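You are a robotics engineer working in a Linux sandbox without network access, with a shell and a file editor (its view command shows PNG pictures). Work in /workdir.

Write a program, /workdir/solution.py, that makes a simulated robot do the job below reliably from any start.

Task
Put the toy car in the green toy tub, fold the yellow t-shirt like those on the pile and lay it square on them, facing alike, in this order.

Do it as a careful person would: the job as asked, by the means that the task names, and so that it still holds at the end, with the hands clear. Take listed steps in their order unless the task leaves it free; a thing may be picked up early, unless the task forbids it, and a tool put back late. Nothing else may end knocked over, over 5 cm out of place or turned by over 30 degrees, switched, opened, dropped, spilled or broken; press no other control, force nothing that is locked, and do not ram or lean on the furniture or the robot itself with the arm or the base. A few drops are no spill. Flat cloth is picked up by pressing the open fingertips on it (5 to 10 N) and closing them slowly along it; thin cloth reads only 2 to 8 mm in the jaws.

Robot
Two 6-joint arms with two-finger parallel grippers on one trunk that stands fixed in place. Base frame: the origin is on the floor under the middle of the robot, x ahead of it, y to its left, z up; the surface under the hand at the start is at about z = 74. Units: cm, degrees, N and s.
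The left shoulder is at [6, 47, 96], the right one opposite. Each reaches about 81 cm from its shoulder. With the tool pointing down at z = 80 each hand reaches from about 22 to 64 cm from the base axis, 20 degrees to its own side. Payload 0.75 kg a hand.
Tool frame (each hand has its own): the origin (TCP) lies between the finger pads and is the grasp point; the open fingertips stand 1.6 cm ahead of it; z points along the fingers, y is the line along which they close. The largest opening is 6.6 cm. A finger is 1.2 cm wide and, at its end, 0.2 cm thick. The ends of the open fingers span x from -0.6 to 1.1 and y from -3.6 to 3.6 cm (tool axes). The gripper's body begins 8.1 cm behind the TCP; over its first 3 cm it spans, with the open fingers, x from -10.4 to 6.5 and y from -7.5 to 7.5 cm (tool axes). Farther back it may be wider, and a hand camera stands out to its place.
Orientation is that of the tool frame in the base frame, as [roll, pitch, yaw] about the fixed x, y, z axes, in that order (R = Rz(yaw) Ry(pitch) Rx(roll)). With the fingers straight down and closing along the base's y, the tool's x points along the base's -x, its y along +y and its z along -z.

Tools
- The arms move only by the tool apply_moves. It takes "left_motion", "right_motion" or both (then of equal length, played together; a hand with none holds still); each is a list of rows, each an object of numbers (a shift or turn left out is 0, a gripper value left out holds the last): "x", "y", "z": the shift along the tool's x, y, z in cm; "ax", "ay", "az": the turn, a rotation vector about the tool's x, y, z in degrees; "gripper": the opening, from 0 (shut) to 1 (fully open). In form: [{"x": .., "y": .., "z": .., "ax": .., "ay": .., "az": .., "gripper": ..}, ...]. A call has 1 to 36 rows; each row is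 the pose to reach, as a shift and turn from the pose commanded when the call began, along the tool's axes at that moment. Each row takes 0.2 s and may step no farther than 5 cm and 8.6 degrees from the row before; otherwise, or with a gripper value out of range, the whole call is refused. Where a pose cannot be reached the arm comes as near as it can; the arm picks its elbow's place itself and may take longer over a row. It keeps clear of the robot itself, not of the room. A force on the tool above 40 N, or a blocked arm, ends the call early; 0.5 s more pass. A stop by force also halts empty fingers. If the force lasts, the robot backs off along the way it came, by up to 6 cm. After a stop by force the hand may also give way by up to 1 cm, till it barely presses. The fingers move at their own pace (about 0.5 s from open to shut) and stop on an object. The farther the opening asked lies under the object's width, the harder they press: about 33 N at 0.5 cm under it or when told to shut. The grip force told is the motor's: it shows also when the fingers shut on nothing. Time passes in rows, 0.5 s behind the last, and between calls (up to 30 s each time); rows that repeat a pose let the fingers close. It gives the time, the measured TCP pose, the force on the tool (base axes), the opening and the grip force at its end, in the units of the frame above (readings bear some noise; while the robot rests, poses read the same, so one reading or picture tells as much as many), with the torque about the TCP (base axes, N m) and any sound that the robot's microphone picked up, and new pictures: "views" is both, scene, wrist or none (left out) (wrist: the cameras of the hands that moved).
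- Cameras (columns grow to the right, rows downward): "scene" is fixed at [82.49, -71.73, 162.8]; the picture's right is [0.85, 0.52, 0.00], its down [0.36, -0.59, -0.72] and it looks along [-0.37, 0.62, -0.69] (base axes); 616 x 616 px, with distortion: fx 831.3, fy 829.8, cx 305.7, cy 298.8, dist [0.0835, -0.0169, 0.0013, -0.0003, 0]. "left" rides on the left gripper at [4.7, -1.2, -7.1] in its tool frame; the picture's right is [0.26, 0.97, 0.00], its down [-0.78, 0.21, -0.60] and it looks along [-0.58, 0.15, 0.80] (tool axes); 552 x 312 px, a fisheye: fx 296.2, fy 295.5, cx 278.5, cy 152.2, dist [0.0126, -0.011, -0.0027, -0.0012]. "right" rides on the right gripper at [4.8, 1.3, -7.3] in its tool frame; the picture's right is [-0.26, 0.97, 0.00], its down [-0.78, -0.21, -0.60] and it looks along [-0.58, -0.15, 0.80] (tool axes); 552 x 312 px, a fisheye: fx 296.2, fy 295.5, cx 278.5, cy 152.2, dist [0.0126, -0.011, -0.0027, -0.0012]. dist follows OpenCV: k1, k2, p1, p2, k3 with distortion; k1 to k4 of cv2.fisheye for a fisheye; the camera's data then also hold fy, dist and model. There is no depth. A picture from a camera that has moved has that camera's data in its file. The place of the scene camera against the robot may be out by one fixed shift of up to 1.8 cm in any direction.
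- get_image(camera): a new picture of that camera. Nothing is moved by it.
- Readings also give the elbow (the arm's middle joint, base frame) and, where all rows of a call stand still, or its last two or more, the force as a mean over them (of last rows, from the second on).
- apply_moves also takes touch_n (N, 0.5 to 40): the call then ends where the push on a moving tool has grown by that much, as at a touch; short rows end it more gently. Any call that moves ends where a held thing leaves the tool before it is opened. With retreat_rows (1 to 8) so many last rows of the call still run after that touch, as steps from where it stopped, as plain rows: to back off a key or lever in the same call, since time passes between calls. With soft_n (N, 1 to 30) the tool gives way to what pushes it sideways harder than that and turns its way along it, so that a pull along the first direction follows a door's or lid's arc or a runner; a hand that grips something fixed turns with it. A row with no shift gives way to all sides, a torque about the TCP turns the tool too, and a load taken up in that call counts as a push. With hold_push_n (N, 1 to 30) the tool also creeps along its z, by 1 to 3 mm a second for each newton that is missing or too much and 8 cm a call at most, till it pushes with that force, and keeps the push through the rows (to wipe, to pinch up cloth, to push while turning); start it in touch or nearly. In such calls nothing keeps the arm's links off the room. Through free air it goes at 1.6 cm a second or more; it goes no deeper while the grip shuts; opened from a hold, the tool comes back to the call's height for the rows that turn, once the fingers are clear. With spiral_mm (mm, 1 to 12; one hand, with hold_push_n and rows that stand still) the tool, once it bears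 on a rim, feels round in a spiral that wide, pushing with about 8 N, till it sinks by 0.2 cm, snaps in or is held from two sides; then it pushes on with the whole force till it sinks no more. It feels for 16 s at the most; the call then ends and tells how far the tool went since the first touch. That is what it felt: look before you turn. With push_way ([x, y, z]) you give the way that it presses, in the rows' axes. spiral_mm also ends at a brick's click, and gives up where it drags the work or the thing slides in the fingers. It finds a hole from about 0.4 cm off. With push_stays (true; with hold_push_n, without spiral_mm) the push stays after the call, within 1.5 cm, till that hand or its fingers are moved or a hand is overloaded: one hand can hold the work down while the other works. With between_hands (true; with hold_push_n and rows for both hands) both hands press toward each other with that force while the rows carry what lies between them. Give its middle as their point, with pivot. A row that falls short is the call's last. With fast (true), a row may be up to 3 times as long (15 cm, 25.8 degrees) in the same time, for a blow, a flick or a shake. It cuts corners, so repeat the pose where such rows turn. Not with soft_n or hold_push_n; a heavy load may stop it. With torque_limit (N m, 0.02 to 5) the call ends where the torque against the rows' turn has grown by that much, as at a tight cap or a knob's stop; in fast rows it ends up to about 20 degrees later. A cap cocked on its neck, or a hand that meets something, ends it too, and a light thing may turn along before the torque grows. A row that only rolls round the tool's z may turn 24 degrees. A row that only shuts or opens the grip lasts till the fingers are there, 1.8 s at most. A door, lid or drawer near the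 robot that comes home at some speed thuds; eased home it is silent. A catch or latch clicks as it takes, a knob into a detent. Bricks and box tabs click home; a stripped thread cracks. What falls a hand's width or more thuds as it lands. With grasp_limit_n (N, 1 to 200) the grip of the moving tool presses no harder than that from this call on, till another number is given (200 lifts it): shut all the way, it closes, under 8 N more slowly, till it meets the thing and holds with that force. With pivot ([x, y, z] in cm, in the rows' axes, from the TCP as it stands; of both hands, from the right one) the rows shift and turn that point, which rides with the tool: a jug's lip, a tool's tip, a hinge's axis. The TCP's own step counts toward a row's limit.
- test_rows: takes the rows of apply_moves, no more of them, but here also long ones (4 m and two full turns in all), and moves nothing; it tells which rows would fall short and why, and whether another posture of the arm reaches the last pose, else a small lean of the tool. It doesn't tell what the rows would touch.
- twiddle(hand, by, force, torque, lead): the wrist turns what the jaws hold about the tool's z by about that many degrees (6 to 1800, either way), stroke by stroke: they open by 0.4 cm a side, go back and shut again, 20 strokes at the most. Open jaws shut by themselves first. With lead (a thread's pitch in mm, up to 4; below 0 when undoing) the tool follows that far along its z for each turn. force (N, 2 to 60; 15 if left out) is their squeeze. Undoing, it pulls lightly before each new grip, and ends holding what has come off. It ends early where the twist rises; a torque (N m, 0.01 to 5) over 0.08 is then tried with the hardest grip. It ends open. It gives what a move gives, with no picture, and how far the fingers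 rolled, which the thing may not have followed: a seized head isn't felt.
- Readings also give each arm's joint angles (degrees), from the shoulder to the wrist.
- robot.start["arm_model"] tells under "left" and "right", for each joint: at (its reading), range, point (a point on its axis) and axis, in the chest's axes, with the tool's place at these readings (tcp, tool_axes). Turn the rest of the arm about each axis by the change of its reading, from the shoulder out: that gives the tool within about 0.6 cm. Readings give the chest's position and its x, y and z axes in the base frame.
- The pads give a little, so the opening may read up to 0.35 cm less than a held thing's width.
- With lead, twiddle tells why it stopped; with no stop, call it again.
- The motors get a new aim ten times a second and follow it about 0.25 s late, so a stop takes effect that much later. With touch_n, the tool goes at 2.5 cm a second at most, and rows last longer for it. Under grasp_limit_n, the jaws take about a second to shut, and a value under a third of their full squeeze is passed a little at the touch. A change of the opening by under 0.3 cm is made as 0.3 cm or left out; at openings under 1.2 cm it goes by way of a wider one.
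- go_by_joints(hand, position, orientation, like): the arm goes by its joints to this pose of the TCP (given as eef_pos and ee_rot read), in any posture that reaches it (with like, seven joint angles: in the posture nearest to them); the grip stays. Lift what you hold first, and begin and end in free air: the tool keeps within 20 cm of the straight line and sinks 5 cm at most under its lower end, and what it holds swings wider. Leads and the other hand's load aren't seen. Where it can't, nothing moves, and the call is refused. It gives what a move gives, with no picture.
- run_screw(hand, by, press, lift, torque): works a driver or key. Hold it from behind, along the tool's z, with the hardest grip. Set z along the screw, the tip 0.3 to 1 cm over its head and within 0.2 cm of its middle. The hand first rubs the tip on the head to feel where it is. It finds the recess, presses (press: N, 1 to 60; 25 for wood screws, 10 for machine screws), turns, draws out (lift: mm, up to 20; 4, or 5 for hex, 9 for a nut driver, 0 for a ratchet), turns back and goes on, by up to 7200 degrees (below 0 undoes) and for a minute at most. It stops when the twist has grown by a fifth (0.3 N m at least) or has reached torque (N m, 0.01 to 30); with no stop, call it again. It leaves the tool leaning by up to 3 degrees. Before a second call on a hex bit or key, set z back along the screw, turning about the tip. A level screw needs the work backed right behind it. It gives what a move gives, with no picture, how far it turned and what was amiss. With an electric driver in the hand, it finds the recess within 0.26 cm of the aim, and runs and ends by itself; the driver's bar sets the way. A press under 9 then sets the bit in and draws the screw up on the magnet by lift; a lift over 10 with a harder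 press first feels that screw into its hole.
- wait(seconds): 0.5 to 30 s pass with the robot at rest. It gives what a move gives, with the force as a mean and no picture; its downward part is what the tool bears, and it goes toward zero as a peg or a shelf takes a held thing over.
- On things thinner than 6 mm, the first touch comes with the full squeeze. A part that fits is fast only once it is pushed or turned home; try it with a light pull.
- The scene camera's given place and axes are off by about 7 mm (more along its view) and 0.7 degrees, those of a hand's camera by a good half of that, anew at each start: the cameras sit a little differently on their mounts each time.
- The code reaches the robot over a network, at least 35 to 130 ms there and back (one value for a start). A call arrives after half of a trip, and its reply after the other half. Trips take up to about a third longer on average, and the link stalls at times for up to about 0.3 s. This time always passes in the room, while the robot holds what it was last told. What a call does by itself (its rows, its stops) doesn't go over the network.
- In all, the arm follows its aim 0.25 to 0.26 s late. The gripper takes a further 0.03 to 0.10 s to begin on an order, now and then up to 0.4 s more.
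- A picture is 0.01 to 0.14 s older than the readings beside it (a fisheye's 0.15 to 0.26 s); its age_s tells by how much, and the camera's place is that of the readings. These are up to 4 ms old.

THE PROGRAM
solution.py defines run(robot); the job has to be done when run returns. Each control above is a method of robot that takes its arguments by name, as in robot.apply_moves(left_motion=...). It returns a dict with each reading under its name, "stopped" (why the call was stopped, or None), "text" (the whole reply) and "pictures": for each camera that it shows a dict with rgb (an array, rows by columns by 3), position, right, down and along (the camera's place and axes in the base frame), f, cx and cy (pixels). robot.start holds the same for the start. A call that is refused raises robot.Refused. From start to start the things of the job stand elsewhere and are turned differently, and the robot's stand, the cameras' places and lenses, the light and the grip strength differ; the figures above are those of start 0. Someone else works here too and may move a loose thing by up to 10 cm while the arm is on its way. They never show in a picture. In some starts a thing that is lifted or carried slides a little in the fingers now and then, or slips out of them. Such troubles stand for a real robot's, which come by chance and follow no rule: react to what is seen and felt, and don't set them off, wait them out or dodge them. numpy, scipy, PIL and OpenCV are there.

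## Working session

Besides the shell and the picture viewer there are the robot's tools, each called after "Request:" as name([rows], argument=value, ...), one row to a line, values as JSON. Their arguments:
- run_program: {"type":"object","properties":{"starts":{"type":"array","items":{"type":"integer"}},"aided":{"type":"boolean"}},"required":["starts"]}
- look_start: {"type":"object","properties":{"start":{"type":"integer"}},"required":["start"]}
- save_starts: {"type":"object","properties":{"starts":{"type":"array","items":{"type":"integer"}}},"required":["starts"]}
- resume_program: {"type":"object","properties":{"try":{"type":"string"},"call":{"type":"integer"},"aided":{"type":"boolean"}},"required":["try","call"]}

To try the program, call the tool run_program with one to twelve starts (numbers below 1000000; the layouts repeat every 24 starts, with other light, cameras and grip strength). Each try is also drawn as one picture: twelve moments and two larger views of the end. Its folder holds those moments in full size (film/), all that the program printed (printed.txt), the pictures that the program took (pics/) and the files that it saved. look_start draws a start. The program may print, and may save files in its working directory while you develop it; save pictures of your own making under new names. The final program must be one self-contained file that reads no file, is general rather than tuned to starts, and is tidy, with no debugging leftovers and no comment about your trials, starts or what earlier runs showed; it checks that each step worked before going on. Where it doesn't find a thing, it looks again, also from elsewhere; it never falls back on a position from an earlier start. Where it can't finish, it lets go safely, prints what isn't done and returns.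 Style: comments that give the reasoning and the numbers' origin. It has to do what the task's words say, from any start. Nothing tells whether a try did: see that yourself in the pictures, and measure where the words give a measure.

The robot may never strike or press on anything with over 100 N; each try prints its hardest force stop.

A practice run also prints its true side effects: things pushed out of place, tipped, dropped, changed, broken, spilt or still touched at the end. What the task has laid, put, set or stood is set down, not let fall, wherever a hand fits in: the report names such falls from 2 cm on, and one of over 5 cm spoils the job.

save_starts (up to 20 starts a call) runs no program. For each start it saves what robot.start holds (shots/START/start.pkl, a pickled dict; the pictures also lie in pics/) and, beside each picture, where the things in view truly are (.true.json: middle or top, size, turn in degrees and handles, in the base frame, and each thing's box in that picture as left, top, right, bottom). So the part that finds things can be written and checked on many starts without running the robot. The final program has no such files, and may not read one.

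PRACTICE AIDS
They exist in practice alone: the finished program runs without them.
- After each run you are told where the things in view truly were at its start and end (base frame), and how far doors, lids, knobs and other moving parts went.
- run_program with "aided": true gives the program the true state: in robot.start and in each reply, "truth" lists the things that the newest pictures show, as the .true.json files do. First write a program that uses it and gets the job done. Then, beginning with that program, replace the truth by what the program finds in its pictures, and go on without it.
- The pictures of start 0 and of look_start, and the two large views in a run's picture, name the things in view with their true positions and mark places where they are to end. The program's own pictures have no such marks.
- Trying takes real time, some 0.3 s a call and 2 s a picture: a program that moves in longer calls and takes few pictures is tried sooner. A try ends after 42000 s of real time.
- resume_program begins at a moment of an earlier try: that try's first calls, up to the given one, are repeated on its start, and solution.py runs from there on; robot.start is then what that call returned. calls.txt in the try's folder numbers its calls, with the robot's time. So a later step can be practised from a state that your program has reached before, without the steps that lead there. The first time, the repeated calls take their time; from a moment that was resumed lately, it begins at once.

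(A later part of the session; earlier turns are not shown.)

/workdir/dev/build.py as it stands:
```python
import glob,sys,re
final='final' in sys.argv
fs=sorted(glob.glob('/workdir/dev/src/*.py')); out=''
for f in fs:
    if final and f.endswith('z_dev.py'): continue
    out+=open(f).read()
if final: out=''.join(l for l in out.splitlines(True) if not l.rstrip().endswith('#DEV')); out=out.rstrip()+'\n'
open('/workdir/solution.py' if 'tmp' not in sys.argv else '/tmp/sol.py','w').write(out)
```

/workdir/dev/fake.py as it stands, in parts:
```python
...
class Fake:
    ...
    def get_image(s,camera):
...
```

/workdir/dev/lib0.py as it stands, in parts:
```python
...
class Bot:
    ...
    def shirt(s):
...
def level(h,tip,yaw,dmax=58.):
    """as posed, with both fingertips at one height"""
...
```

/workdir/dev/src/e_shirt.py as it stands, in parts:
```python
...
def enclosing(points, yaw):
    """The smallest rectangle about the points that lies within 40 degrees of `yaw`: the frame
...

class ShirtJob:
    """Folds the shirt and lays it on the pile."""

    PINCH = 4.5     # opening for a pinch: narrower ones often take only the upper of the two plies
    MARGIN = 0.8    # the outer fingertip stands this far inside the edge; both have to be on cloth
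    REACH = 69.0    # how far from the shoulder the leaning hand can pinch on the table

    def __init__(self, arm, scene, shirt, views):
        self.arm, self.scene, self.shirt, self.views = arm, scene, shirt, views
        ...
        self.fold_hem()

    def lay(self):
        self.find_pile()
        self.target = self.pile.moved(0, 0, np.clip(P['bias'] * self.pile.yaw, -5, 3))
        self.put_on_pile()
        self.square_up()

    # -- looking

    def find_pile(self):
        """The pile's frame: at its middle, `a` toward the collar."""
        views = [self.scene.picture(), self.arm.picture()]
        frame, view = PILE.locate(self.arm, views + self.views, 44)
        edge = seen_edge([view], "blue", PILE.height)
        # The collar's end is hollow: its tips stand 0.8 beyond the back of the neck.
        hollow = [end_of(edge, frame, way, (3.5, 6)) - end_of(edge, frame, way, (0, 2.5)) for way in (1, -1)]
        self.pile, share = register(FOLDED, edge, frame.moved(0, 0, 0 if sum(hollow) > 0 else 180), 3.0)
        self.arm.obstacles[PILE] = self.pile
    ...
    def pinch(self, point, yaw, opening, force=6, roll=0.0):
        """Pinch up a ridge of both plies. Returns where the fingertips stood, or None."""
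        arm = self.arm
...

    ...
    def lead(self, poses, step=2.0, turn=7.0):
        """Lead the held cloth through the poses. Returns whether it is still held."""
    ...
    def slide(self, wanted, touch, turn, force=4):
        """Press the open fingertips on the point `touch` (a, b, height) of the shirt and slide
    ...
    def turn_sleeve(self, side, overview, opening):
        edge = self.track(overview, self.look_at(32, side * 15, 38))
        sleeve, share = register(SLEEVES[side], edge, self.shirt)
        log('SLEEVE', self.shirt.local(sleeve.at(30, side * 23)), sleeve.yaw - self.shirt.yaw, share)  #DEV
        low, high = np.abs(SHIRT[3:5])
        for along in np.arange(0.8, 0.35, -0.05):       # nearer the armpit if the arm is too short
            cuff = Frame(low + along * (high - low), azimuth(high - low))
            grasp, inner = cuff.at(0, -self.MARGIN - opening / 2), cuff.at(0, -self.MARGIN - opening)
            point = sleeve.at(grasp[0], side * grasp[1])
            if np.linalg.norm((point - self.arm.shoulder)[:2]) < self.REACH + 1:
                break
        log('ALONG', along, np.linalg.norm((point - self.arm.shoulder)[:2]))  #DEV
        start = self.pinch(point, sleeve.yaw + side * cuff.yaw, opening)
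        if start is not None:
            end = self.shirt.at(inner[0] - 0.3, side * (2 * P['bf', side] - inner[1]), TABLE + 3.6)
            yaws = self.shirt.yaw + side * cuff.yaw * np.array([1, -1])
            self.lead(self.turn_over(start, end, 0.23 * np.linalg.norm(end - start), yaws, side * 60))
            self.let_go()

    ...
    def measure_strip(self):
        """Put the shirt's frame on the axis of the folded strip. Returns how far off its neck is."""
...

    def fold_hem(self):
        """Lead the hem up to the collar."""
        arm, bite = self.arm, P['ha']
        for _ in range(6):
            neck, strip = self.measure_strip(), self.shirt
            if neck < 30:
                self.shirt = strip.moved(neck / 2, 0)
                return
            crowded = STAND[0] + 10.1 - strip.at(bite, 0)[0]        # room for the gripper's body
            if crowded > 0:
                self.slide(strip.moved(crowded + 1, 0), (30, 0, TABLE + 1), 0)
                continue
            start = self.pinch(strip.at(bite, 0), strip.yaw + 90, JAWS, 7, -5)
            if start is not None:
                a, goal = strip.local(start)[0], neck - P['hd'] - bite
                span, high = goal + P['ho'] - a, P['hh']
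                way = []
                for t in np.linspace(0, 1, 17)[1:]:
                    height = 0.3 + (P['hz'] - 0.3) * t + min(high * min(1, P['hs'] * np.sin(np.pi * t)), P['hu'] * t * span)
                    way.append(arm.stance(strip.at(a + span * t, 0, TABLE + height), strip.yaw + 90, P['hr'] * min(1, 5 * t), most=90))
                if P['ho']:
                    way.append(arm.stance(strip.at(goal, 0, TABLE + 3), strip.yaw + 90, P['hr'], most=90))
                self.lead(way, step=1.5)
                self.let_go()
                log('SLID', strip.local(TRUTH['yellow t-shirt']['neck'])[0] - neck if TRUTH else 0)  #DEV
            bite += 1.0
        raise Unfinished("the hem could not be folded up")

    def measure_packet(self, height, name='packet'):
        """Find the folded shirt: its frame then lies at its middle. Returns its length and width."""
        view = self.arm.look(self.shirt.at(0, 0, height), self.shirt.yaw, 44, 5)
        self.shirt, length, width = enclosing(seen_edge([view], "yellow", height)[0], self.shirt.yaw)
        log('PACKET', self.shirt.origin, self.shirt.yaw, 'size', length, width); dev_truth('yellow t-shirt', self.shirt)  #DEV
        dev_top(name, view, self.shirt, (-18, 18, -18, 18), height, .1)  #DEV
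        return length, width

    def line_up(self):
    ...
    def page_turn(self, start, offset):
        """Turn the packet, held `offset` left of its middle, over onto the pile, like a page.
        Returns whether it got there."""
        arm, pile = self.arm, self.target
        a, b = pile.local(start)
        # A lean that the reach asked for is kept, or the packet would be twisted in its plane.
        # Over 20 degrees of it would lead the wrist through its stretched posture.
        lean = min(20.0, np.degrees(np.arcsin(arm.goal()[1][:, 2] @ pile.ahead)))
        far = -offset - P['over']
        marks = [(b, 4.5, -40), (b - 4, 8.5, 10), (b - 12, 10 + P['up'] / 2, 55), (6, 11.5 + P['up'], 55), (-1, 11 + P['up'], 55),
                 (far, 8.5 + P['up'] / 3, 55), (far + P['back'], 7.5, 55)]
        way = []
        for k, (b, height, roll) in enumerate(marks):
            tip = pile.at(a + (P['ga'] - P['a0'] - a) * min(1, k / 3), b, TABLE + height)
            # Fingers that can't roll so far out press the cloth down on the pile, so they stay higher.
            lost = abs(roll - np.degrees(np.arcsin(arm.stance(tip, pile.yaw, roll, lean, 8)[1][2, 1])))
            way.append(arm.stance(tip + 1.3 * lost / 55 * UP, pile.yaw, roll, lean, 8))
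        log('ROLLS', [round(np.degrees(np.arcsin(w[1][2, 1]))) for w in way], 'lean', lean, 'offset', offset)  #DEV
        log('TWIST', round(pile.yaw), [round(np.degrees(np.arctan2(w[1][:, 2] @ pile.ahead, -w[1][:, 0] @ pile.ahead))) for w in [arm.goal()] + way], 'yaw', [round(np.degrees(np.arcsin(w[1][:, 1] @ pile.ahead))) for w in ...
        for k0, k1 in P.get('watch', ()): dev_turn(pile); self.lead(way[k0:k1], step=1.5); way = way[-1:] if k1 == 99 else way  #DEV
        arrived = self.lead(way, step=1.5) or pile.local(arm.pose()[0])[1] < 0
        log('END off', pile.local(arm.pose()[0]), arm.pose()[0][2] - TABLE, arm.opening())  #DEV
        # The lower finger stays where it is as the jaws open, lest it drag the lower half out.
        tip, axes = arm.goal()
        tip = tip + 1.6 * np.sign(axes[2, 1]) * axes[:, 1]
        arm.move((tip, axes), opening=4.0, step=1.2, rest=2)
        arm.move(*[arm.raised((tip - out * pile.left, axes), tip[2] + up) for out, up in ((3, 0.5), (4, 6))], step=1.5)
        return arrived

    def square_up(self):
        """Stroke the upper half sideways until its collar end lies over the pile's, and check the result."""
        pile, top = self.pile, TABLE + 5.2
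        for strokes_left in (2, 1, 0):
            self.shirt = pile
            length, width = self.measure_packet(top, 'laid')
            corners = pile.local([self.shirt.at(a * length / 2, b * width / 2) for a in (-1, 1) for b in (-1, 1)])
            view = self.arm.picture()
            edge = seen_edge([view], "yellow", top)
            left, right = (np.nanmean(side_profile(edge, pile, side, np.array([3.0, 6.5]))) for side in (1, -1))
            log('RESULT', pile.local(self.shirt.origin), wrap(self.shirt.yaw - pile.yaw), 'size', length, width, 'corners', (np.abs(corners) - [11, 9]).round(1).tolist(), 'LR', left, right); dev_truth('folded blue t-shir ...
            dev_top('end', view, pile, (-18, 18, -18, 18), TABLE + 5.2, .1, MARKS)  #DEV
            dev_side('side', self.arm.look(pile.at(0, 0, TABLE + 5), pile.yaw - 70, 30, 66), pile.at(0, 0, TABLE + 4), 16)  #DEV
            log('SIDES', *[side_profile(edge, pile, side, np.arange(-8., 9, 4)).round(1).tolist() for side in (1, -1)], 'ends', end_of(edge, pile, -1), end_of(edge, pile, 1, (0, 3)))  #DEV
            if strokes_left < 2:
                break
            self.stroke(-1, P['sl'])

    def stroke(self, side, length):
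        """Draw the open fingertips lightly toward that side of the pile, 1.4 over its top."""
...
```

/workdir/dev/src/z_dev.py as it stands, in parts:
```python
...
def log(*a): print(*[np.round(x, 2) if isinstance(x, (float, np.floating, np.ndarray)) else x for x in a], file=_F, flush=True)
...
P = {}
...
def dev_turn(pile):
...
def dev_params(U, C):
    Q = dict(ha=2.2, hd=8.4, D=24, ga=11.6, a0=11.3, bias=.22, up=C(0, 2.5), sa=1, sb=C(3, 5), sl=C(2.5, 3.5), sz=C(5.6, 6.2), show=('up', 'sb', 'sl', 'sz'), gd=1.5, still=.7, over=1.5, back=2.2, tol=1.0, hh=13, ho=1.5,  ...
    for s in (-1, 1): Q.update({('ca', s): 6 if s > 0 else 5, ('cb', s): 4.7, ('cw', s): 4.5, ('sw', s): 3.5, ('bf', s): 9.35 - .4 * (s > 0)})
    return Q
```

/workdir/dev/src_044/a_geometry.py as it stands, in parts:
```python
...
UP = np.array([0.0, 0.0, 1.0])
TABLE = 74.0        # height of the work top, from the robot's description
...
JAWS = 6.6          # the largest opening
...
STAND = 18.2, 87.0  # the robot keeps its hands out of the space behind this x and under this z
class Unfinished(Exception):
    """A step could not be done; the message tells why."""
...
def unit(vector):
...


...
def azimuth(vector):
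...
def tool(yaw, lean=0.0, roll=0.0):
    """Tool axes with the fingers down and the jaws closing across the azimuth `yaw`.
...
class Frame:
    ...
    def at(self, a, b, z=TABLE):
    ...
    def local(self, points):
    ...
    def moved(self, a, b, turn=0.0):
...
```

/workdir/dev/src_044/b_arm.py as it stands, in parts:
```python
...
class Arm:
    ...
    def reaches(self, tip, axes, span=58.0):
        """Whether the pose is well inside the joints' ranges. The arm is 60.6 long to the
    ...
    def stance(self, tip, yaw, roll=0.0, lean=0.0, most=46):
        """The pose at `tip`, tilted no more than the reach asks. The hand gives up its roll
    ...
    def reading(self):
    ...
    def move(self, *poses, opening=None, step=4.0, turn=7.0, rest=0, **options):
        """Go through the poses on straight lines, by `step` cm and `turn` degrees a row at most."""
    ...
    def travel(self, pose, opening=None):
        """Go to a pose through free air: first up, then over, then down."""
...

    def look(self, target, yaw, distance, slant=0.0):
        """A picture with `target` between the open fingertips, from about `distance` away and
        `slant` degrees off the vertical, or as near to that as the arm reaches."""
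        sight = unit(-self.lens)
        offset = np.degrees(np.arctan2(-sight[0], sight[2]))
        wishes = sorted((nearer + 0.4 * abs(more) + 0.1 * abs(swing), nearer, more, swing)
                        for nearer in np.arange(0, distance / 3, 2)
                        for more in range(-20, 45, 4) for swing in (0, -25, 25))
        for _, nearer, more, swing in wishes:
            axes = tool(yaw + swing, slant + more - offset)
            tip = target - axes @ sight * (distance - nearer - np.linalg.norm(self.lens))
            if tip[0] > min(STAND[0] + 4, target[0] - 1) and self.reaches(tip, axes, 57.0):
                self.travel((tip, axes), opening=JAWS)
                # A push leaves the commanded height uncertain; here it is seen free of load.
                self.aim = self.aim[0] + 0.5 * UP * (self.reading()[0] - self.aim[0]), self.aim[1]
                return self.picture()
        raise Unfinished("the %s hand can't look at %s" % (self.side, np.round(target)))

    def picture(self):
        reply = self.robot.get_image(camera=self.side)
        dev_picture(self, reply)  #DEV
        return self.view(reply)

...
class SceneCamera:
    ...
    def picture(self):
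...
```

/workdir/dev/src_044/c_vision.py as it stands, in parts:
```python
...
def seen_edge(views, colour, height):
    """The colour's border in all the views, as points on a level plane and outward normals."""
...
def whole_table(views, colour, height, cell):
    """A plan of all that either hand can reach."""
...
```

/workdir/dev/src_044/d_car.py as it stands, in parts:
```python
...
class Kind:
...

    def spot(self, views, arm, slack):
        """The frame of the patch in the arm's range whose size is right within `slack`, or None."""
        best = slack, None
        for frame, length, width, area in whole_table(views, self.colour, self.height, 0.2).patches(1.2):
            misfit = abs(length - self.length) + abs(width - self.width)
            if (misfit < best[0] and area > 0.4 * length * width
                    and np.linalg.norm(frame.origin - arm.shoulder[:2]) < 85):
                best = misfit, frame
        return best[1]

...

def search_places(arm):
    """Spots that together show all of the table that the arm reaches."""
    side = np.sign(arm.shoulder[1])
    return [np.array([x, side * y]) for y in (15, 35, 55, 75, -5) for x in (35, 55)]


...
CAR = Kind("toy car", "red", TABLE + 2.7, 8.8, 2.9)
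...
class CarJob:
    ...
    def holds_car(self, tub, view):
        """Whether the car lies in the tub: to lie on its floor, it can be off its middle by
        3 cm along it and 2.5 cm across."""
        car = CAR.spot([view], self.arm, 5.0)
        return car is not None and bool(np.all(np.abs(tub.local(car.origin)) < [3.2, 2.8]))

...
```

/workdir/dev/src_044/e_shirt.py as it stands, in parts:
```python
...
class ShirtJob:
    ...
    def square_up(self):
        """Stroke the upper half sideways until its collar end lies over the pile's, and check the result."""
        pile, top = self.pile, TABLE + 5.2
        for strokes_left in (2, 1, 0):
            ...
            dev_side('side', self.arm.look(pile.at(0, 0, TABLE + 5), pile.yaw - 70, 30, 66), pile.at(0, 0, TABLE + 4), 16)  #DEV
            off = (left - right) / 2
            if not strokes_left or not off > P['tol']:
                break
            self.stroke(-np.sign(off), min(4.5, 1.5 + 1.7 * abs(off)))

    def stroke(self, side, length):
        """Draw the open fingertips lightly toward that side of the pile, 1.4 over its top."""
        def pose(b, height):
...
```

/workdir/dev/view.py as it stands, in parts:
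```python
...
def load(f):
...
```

```bash
cd /workdir && cp -r dev/src dev/src_046 && python3 - <<'EOF'
import re
p='dev/src/b_arm.py'; s=open(p).read()
old=s[s.index('    def look(self, target'):s.index('    def picture(self):\n        reply = self.robot.get_image(camera=self.side)')]
new='''    def viewpoint(self, target, yaw, distance, slant=0.0):
        """The pose that shows `target` between the open fingertips, from about `distance` away and
        `slant` degrees off the vertical, or as near to that as the arm reaches. None if there is none."""
        sight = unit(-self.lens)
        offset = np.degrees(np.arctan2(-sight[0], sight[2]))
        wishes = sorted((nearer + 0.4 * abs(more) + 0.1 * abs(swing), nearer, more, swing)
                        for nearer in np.arange(0, distance / 3, 2)
                        for more in range(-20, 45, 4) for swing in (0, -25, 25))
        for _, nearer, more, swing in wishes:
            axes = tool(yaw + swing, slant + more - offset)
            tip = target - axes @ sight * (distance - nearer - np.linalg.norm(self.lens))
            if tip[0] > min(STAND[0] + 4, target[0] - 1) and self.reaches(tip, axes, 57.0):
                return tip, axes
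        return None

    def look(self, target, yaw, distance, slant=0.0):
        """A picture from that viewpoint."""
        pose = self.viewpoint(target, yaw, distance, slant)
        if pose is None:
            raise Unfinished("the %s hand can't look at %s" % (self.side, np.round(target)))
        self.travel(pose, opening=JAWS)
        # A push leaves the commanded height uncertain; here it is seen free of load.
        self.aim = self.aim[0] + 0.5 * UP * (self.reading()[0] - self.aim[0]), self.aim[1]
        return self.picture()

'''
s=s.replace(old,new); open(p,'w').write(s)

p='dev/src/d_car.py'; s=open(p).read()
old=s[s.index('    def spot(self'):s.index('def search_places')]
new='''    def spots(self, views, arm, slack):
        """The frames of the patches whose size is right within `slack`, the best first. Patches
        over 78 cm from the shoulder are out of the arm's reach, so they are other things."""
        patches = whole_table(views, self.colour, self.height, 0.2).patches(1.2)
        found = [(abs(length - self.length) + abs(width - self.width), frame)
                 for frame, length, width, area in patches
                 if area > 0.4 * length * width and np.linalg.norm(frame.origin - arm.shoulder[:2]) < 78]
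        return [frame for misfit, frame in sorted(found, key=lambda pair: pair[0]) if misfit < slack]

    def locate(self, arm, views, distance):
        """Find the thing roughly in the views or by searching, then measure it from above."""
        size = self.length + self.width
        guesses = self.spots(views, arm, 0.55 * size)       # a slanted or partial view distorts it
        for target in [guess.origin for guess in guesses[:3]] + search_places(arm):
            for _ in range(3):
                point = np.append(target, self.height)
                outward = azimuth(point - arm.shoulder)
                if arm.viewpoint(point, outward, distance) is None:
                    break
                view = arm.look(point, outward, distance)
                frames = self.spots([view], arm, 0.7 * size)
                if not frames:
                    break
                centred, target = np.linalg.norm(frames[0].origin - target) < 3, frames[0].origin
                if centred and self.spots([view], arm, 0.22 * size):
                    return frames[0], view
        raise Unfinished("the %s was not found" % self.name)


'''
s=s.replace(old,new)
s=s.replace('''        car = CAR.spot([view], self.arm, 5.0)
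        return car is not None and bool(np.all(np.abs(tub.local(car.origin)) < [3.2, 2.8]))''','''        return any(np.all(np.abs(tub.local(car.origin)) < [3.2, 2.8])
                   for car in CAR.spots([view], self.arm, 5.0))''')
open(p,'w').write(s)

p='dev/src/e_shirt.py'; s=open(p).read()
old=s[s.index('    def fold_hem(self)'):s.index('    def measure_packet')]
new='''    def fold_hem(self):
        """Lead the hem up to the collar."""
        opening = P['hw']
        bite = opening / 2 - 0.9
        for _ in range(6):
            neck, strip = self.measure_strip(), self.shirt
            if neck < 30:
                self.shirt = strip.moved(neck / 2, 0)
                return
            crowded = STAND[0] + 10.1 - strip.at(bite, 0)[0]        # room for the gripper's body
            if crowded > 0:
                self.slide(strip.moved(crowded + 1, 0), (30, 0, TABLE + 1), 0)
                continue
            start = self.pinch(strip.at(bite, P['hy']), strip.yaw + 90, opening, 7, -5)
            if start is not None:
                self.turn_hem(strip.moved(0, P['hy'] + P['hb']), strip.local(start)[0], neck - P['hd'] - bite)
                log('SLID', strip.local(TRUTH['yellow t-shirt']['neck'])[0] - neck if TRUTH else 0)  #DEV
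            bite, opening = bite + 1.0, JAWS
        raise Unfinished("the hem could not be folded up")

    def turn_hem(self, strip, start, goal):
        """Lead the held hem along the strip in a high arch, from which it hangs straight."""
        def pose(a, height, roll=70):
            return self.arm.stance(strip.at(a, 0, TABLE + height), strip.yaw + 90, roll, most=90)

        span = goal - start
        arch = [pose(start + span * t, 0.3 + 3.7 * t + min(12 * min(1, 1.3 * np.sin(np.pi * t)), t * span),
                     70 * min(1, 5 * t)) for t in np.linspace(0, 1, 17)[1:]]
        self.lead(arch + [pose(goal, 3)], step=1.5)
        # The pinched ridge would fall back on itself, so the opening fingers sweep it on forward.
        self.arm.move(pose(goal + 1.2, 3), opening=3.0, step=0.6, rest=1)
        sweep = next((d for d in (6, 5, 4, 3) if self.distance(strip.at(goal + d, 0)) < self.REACH + 4), 2)
        log('SWEEP', sweep, self.distance(strip.at(goal + sweep, 0)))  #DEV
        self.arm.move(pose(goal + sweep, 3), pose(goal + sweep + 1, 8), step=1.2)

'''
s=s.replace(old,new)
s=s.replace('''    # -- looking

    def find_pile''','''    def distance(self, point):
        """How far from the shoulder the point lies, seen from above."""
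        return np.linalg.norm((point - self.arm.shoulder)[:2])

    # -- looking

    def find_pile''')
s=s.replace("if np.linalg.norm((point - self.arm.shoulder)[:2]) < self.REACH + 1:","if self.distance(point) < self.REACH + 1:")

old=s[s.index("        far = -offset - P['over']"):s.index("        log('ROLLS'")]
new='''
        def pose(along, across, height, roll):
            tip = pile.at(along, across, TABLE + height)
            # Fingers that can't roll so far out press the cloth down on the pile, so they stay higher.
            lost = abs(roll - rolled(arm.stance(tip, pile.yaw, roll, lean, 8)))
            return arm.stance(tip + 1.3 * lost / 55 * UP, pile.yaw, roll, lean, 8)

        # Going 2.2 too far and back unrolls the edge, but only fingers that lie flat push it back.
        grip, end = P['ga'] - P['a0'], P['end'] - offset
        beyond = 2.2 * np.clip((rolled(pose(grip, end - 2.2, 8.5, 55)) - 25) / 20, 0, 1)
        marks = [(b, 4.5, -40), (b - 4, 8.5, 10), (b - 12, 10.5, 55), (6, 12.5, 55), (-1, 12, 55),
                 (end - beyond, 8.8, 55), (end, 7.5, 55)]
        way = [pose(a + (grip - a) * min(1, k / 3), *mark) for k, mark in enumerate(marks)]
        log('BEYOND', beyond)  #DEV
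'''
s=s.replace(old,new)
s=s.replace('''class ShirtJob:''','''def rolled(pose):
    """By how many degrees the line of the jaws is off the level."""
    return np.degrees(np.arcsin(pose[1][2, 1]))


class ShirtJob:''')
s=s.replace("        for k0, k1 in P.get('watch', ()): dev_turn(pile); self.lead(way[k0:k1], step=1.5); way = way[-1:] if k1 == 99 else way  #DEV\n","")
s=s.replace('''            if strokes_left < 2:
                break
            self.stroke(-1, P['sl'])
''','''            off = (left - right) / 2
            if strokes_left < 2 and (off < 0.9 or not strokes_left):
                break
            if off < -0.8:
                break
            self.stroke(-1, np.clip(2 + 2 * off, 1.5, 5))
''')
s=s.replace('''        self.shirt, length, width = enclosing(seen_edge([view], "yellow", height)[0], self.shirt.yaw)''','''        points = seen_edge([view], "yellow", height)[0]
        points = points[np.linalg.norm(points - self.shirt.origin, axis=1) < 28]
        if len(points) < 100:
            raise Unfinished("the folded shirt was lost from sight")
        self.shirt, length, width = enclosing(points, self.shirt.yaw)''')
open(p,'w').write(s)

p='dev/src/z_dev.py'; s=open(p).read()
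old=s[s.index("    Q = dict(ha=2.2"):s.index("    for s in (-1, 1): Q.update")]
new="""    Q = dict(hw=C(5, 5.8, 6.6), hy=C(0, .8), hb=C(0, -.5), D=24, ga=11.6, a0=11.3, bias=.22, sa=1, sb=5, sz=5.6, show=('hw', 'hy', 'hb'), gd=1.5, still=.7, end=1.5, s0=-.3, s1=0.1)
    Q['hd'] = 7.6 + .6 * (Q['hw'] - 5) / 1.6
"""
s=s.replace(old,new); open(p,'w').write(s)
EOF
cat dev/fk.sh; cat dev/fake.py; python3 dev/build.py; dev/fk.sh 'SWEEP|BEYOND|NOT DONE|Error|ROLLS' 2>&1 | tail -100
```

```text
#!/bin/bash
# dry run of solution.py on the given layouts (default all), in parallel; prints warnings and chosen log lines
L=${L:-$(seq 0 23)}
echo $L | tr ' ' '\n' | xargs -P $(nproc) -I{} sh -c 'FK=/tmp/fk/{} OMP_NUM_THREADS=1 OPENBLAS_NUM_THREADS=1 python3 /workdir/dev/fake.py {} > /tmp/fk/out{}.txt 2>&1'
for n in $L; do echo "$(tail -4 /tmp/fk/out$n.txt | tr '\n' ' ') $(grep -hE "${1:-NOT DONE}" /tmp/fk/$n/log.txt 2>/dev/null | tr '\n' ' ')" | cut -c1-260; done
"""kinematic stand-in with flat drawings of the things: checks that the program runs and its rows are legal"""
import pickle,sys,json,os,numpy as np,cv2
from scipy.spatial.transform import Rotation as Rot
PILES={3: (45.0, -66.0, 18.9), 5: (50.7, -63.5, 18.6), 10: (45.8, -66.8, -4.6), 11: (47.6, -73.6, 27.7), 12: (40.0, -51.2, -20.0), 16: (41.4, -64.3, -5), 22: (49.7, -69.2, 13), 2: (36.4, -68.0, -5.6), 8: (37.1, -62.3, 0), 9: (43.1, -59.9, -13), 0: (47.1, -66.6, -18.0), 23: (42.2, -67.8, -21), 13: (41.0, -63.6, 15.3), 14: (50.0, -62.2, 13.3), 4: (49.5, -59.2, -5.6), 1: (51.3, -60.0, 9.0), 17: (52.3, -63.6, 7.4), 6: (51.6,-71.6,7.7), 7: (57.3,-56.2,4.8), 15: (42.8,-59.7,4.1), 18: (42.2,-60.2,14.6), 19: (44.8,-66.5,-12.9), 20: (48.8,-54.1,3.1), 21: (41.7,-54.5,19.6)}
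class Fake:
    class Refused(Exception): pass
    def __init__(s,n,G):
        s.G=G; s.start=pickle.load(open(f'/workdir/shots/{n}/start.pkl','rb')); T={}
        for c in('scene','left','right'):
            for t in json.load(open(f'/workdir/shots/{n}/pics/000_{c}.true.json'))['things']: T[t['name']]=t
        F=G['Frame']; t=T['yellow t-shirt']; c=np.array(t['own_corners'])[:,:2]; o=(c[0]+c[1])/2; s.shirt=F(o,G['azimuth'](np.array(t['neck'][:2])-o))
        s.car=F(T['toy car']['centre'],T['toy car']['yaw']); s.tub=F(T['green toy tub']['centre'],T['green toy tub']['yaw']); p=PILES.get(n,(48,-67,10)); s.pile=F(p,p[2])
        s.s=dict(s.start); s.t=0; s.stage=0; s.rel={}; s.cams=s.start['pictures']; s.rays={}; s.held=None
        for h in('left','right'):
            p,R=s.pose(h); c=s.cams[h]; s.rel[h]=(R.inv().apply(c['position']-p),R.inv().apply([c['right'],c['down'],c['along']]))
        s.start=dict(s.start,pictures={c:s.get_image(c)['pictures'][c] for c in s.cams})
    def pose(s,h): return np.array(s.s[h+'_eef_pos']),Rot.from_euler('xyz',s.s[h+'_ee_rot'],degrees=True)
    def apply_moves(s,**k):
        for h in('left','right'):
            rows=k.get(h+'_motion')
            if not rows: continue
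            assert len(rows)<=36; n=len(rows)
            p0,R0=s.pose(h); d0=np.zeros(3);r0=Rot.identity(); was=s.s[h+'_opening']; tips=[]
            for r in rows:
                d=np.array([r.get(a,0) for a in'xyz']); q=Rot.from_rotvec(np.radians([r.get(a,0) for a in('ax','ay','az')]))
                assert np.linalg.norm(d-d0)<=5 and np.degrees((r0.inv()*q).magnitude())<=8.6,(d,d0); d0,r0=d,q
                assert 0<=r['gripper']<=1; s.s[h+'_opening']=max(.6 if h=='right' else 2.5,r['gripper']*6.6); s.s[h+'_grasp_force']=30.*(r['gripper']==0)
                tips.append((p0+R0.apply(d)+(R0*q).apply([0,0,1.6]),(R0*q).as_matrix()))
            bad=[i for i,t in enumerate(tips) if not s.arms[h].reaches(*t,59.6) and not 116<s.arms[h].posture(*t)[0][2]<123]
            if bad: print('  !! reach',h,round(s.t),bad,np.round(tips[bad[0]][0]),np.round(s.arms[h].posture(*tips[bad[0]])[0]))
            s.s[h+'_eef_pos']=list(p0+R0.apply(d0)); s.s[h+'_ee_rot']=list((R0*r0).as_euler('xyz',degrees=True)); F=s.G['Frame']; tip=tips[-1][0]
            if 'hold_push_n' in k and was>6 and s.s[h+'_opening']>6 and tip[2]<77:
                q=(R0*r0*R0.inv()).as_rotvec()[2]; t0=p0+R0.apply([0,0,1.6]); s.shirt=F(tip+Rot.from_rotvec([0,0,q]).apply(np.append(s.shirt.origin,t0[2])-t0),s.shirt.yaw+np.degrees(q))
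            if h=='left' and was==2.5 and s.s[h+'_opening']>3: s.car=F(tip,s.tub.yaw)
            if h=='right' and was==.6 and s.s[h+'_opening']>2:
                s.stage+=1
                if s.stage==5: s.shirt=s.shirt.moved(s.shirt.local(tip)[0]-36+32,0)
                if s.stage==6: s.shirt=s.pile
        s.t+=.2*n+.6; s.s.update(time=round(s.t,1),stopped=None,text=''); return dict(s.s)
    def get_image(s,camera):
        G=s.G; c=dict(s.cams[camera])
        if camera!='scene':
            p,R=s.pose(camera); c['position']=p+R.apply(s.rel[camera][0]); c['right'],c['down'],c['along']=R.apply(s.rel[camera][1])
        class O: fault=np.zeros(6)
        v=G['View'](c,O,np.eye(6)); im=np.zeros_like(c['rgb']); im[:]=(170,135,92); S=G['SHIRT']; rect=lambda l,w:np.array([(-l,-w),(l,-w),(l,w),(-l,w),(-l,-w)])/2
        shape=[S,np.vstack([[(0,0),(0,-8),(10,-9)],S[2:]]),np.vstack([[(0,0),(0,-9),(43,-9)],S[6:]]),np.vstack([[(0,0),(0,-9),(43,-9)],S[6:-2],[(10,9),(0,8),(0,0)]]),np.vstack([[(0,0),(0,-9),(43,-9)],S[6:14],[(43,9),(0,9),(0,0)]]),G["FOLDED"]][min(s.stage,5)]
        for fr,ch,z,col in((s.pile,G['FOLDED'],77.7,(65,85,120)),(s.shirt,shape,74.3 if s.stage<6 else 79.2,(180,140,48)),(s.tub,rect(15,10),78.3,(80,125,30)),(s.car,rect(8.8,2.8),76.7,(130,45,38))):
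            pts=np.vstack([np.linspace(fr.at(*a,z),fr.at(*b,z),30) for a,b in zip(ch,ch[1:])]); uv=v.pixels(pts); uv=uv[uv[:,0]>-999]
            if len(uv)>3: cv2.fillPoly(im,[np.round(uv*16).astype(np.int32)],col,cv2.LINE_AA,4)
        if camera!='scene':
            for f in([(178,120),(186,140),(165,312),(0,312),(0,215)],[(360,72),(552,105),(552,312),(455,312),(362,100)]):
                f=np.array(f,np.int32)
                if camera=='left': f[:,0]=552-f[:,0]
                cv2.fillPoly(im,[f],(48,44,42))
        c['rgb']=im; return dict(stopped=None,text='',pictures={camera:c})
if __name__=='__main__':
    D=os.environ.get('FK','/tmp/fk'); os.makedirs(D,exist_ok=True); os.chdir(D); src=open('/workdir/solution.py').read()
    for n in sys.argv[1:]:
        g={}; exec(compile(src,'/workdir/solution.py','exec'),g); f=Fake(int(n),g); f.arms={h:g['Arm'](f,h) for h in('left','right')}; g['run'](f); print(n,'t',round(f.t),'stage',f.stage)
  !! reach right 204 [0] [ 59. -38.  77.] [ 57. -54.  90.  50.]   !! reach right 204 [0, 1, 2] [ 59. -38.  77.] [ 57. -54.  90.  50.] 0 t 249 stage 6  SWEEP 6 67.37 BEYOND 2.2 ROLLS [-40, 10, 55, 55, 55, 55, 55] lean 20.0 offset 6.69 
1 t 265 stage 6  SWEEP 6 69.14 BEYOND 1.1 ROLLS [-40, 10, 55, 55, 54, 39, 42] lean 0.41 offset 6.69 
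2 t 265 stage 6  SWEEP 6 65.5 BEYOND 2.2 ROLLS [-40, 10, 55, 55, 55, 55, 55] lean -0.0 offset 6.69 
3 t 275 stage 6  SWEEP 6 66.75 BEYOND 0.52 ROLLS [-40, 10, 55, 55, 50, 35, 38] lean -0.0 offset 6.69 
4 t 273 stage 6  SWEEP 6 67.59 BEYOND 2.2 ROLLS [-40, 10, 55, 55, 55, 55, 55] lean 17.18 offset 6.69 
5 t 268 stage 6  SWEEP 6 71.11 BEYOND 0.0 ROLLS [-40, 10, 55, 55, 38, 25, 25] lean -0.82 offset 6.69 
6 t 266 stage 6  SWEEP 6 70.01 BEYOND 0.0 ROLLS [-40, 10, 55, 46, 24, 12, 12] lean -0.0 offset 6.69 
7 t 261 stage 6  SWEEP 6 71.11 BEYOND 2.2 ROLLS [-40, 10, 55, 55, 55, 48, 54] lean 13.59 offset 6.68 
8 t 266 stage 6  SWEEP 6 65.81 BEYOND 2.2 ROLLS [-40, 10, 55, 55, 55, 55, 55] lean -0.41 offset 6.69 
9 t 250 stage 6  SWEEP 6 64.33 BEYOND 2.2 ROLLS [-40, 10, 55, 55, 55, 55, 55] lean 16.0 offset 6.69 
10 t 269 stage 6  SWEEP 6 72.08 BEYOND 2.2 ROLLS [-40, 10, 55, 55, 55, 54, 55] lean 0.41 offset 6.69 
11 t 270 stage 6  SWEEP 6 64.81 BEYOND 0.0 ROLLS [-40, 10, 55, 42, 20, 9, 11] lean -1.23 offset 6.69 
  !! reach right 238 [14] [ 50. -30.  84.] [35. 32. 11. 18.] 12 t 282 stage 6  SWEEP 6 67.27 BEYOND 2.2 ROLLS [-35, 10, 55, 55, 55, 55, 55] lean 20.0 offset 6.55 
13 t 267 stage 6  SWEEP 6 66.64 BEYOND 2.2 ROLLS [-40, 10, 55, 55, 55, 50, 55] lean -0.0 offset 6.69 
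14 t 272 stage 6  SWEEP 6 70.2 BEYOND 0.27 ROLLS [-40, 10, 55, 55, 50, 34, 35] lean -0.0 offset 6.69 
15 t 264 stage 6  SWEEP 6 67.38 BEYOND 2.2 ROLLS [-40, 10, 55, 55, 55, 55, 55] lean -0.0 offset 6.7 
16 t 263 stage 6  SWEEP 6 63.9 BEYOND 2.2 ROLLS [-40, 10, 55, 55, 55, 55, 55] lean -0.41 offset 6.7 
17 t 264 stage 6  SWEEP 6 69.69 BEYOND 0.0 ROLLS [-40, 10, 55, 55, 45, 30, 31] lean 0.41 offset 6.69 
18 t 269 stage 6  SWEEP 6 68.17 BEYOND 2.2 ROLLS [-40, 10, 55, 55, 55, 55, 55] lean 0.41 offset 6.69 
19 t 278 stage 6  SWEEP 6 68.75 BEYOND 2.2 ROLLS [-40, 10, 55, 55, 55, 55, 55] lean 8.41 offset 6.69 
20 t 265 stage 6  SWEEP 6 71.46 BEYOND 2.2 ROLLS [-40, 10, 55, 55, 55, 55, 55] lean 4.0 offset 6.69 
21 t 281 stage 6  SWEEP 6 66.41 BEYOND 2.2 ROLLS [-40, 10, 55, 55, 55, 55, 55] lean 0.0 offset 6.7 
22 t 259 stage 6  SWEEP 6 68.12 BEYOND 0.0 ROLLS [-40, 10, 55, 54, 33, 22, 22] lean 0.0 offset 6.7 
23 t 266 stage 6  SWEEP 6 64.96 BEYOND 2.2 ROLLS [-40, 10, 55, 55, 55, 55, 55] lean 20.0 offset 6.68 
```

```bash
cd /workdir && python3 dev/build.py
```

```text
(no output)
```

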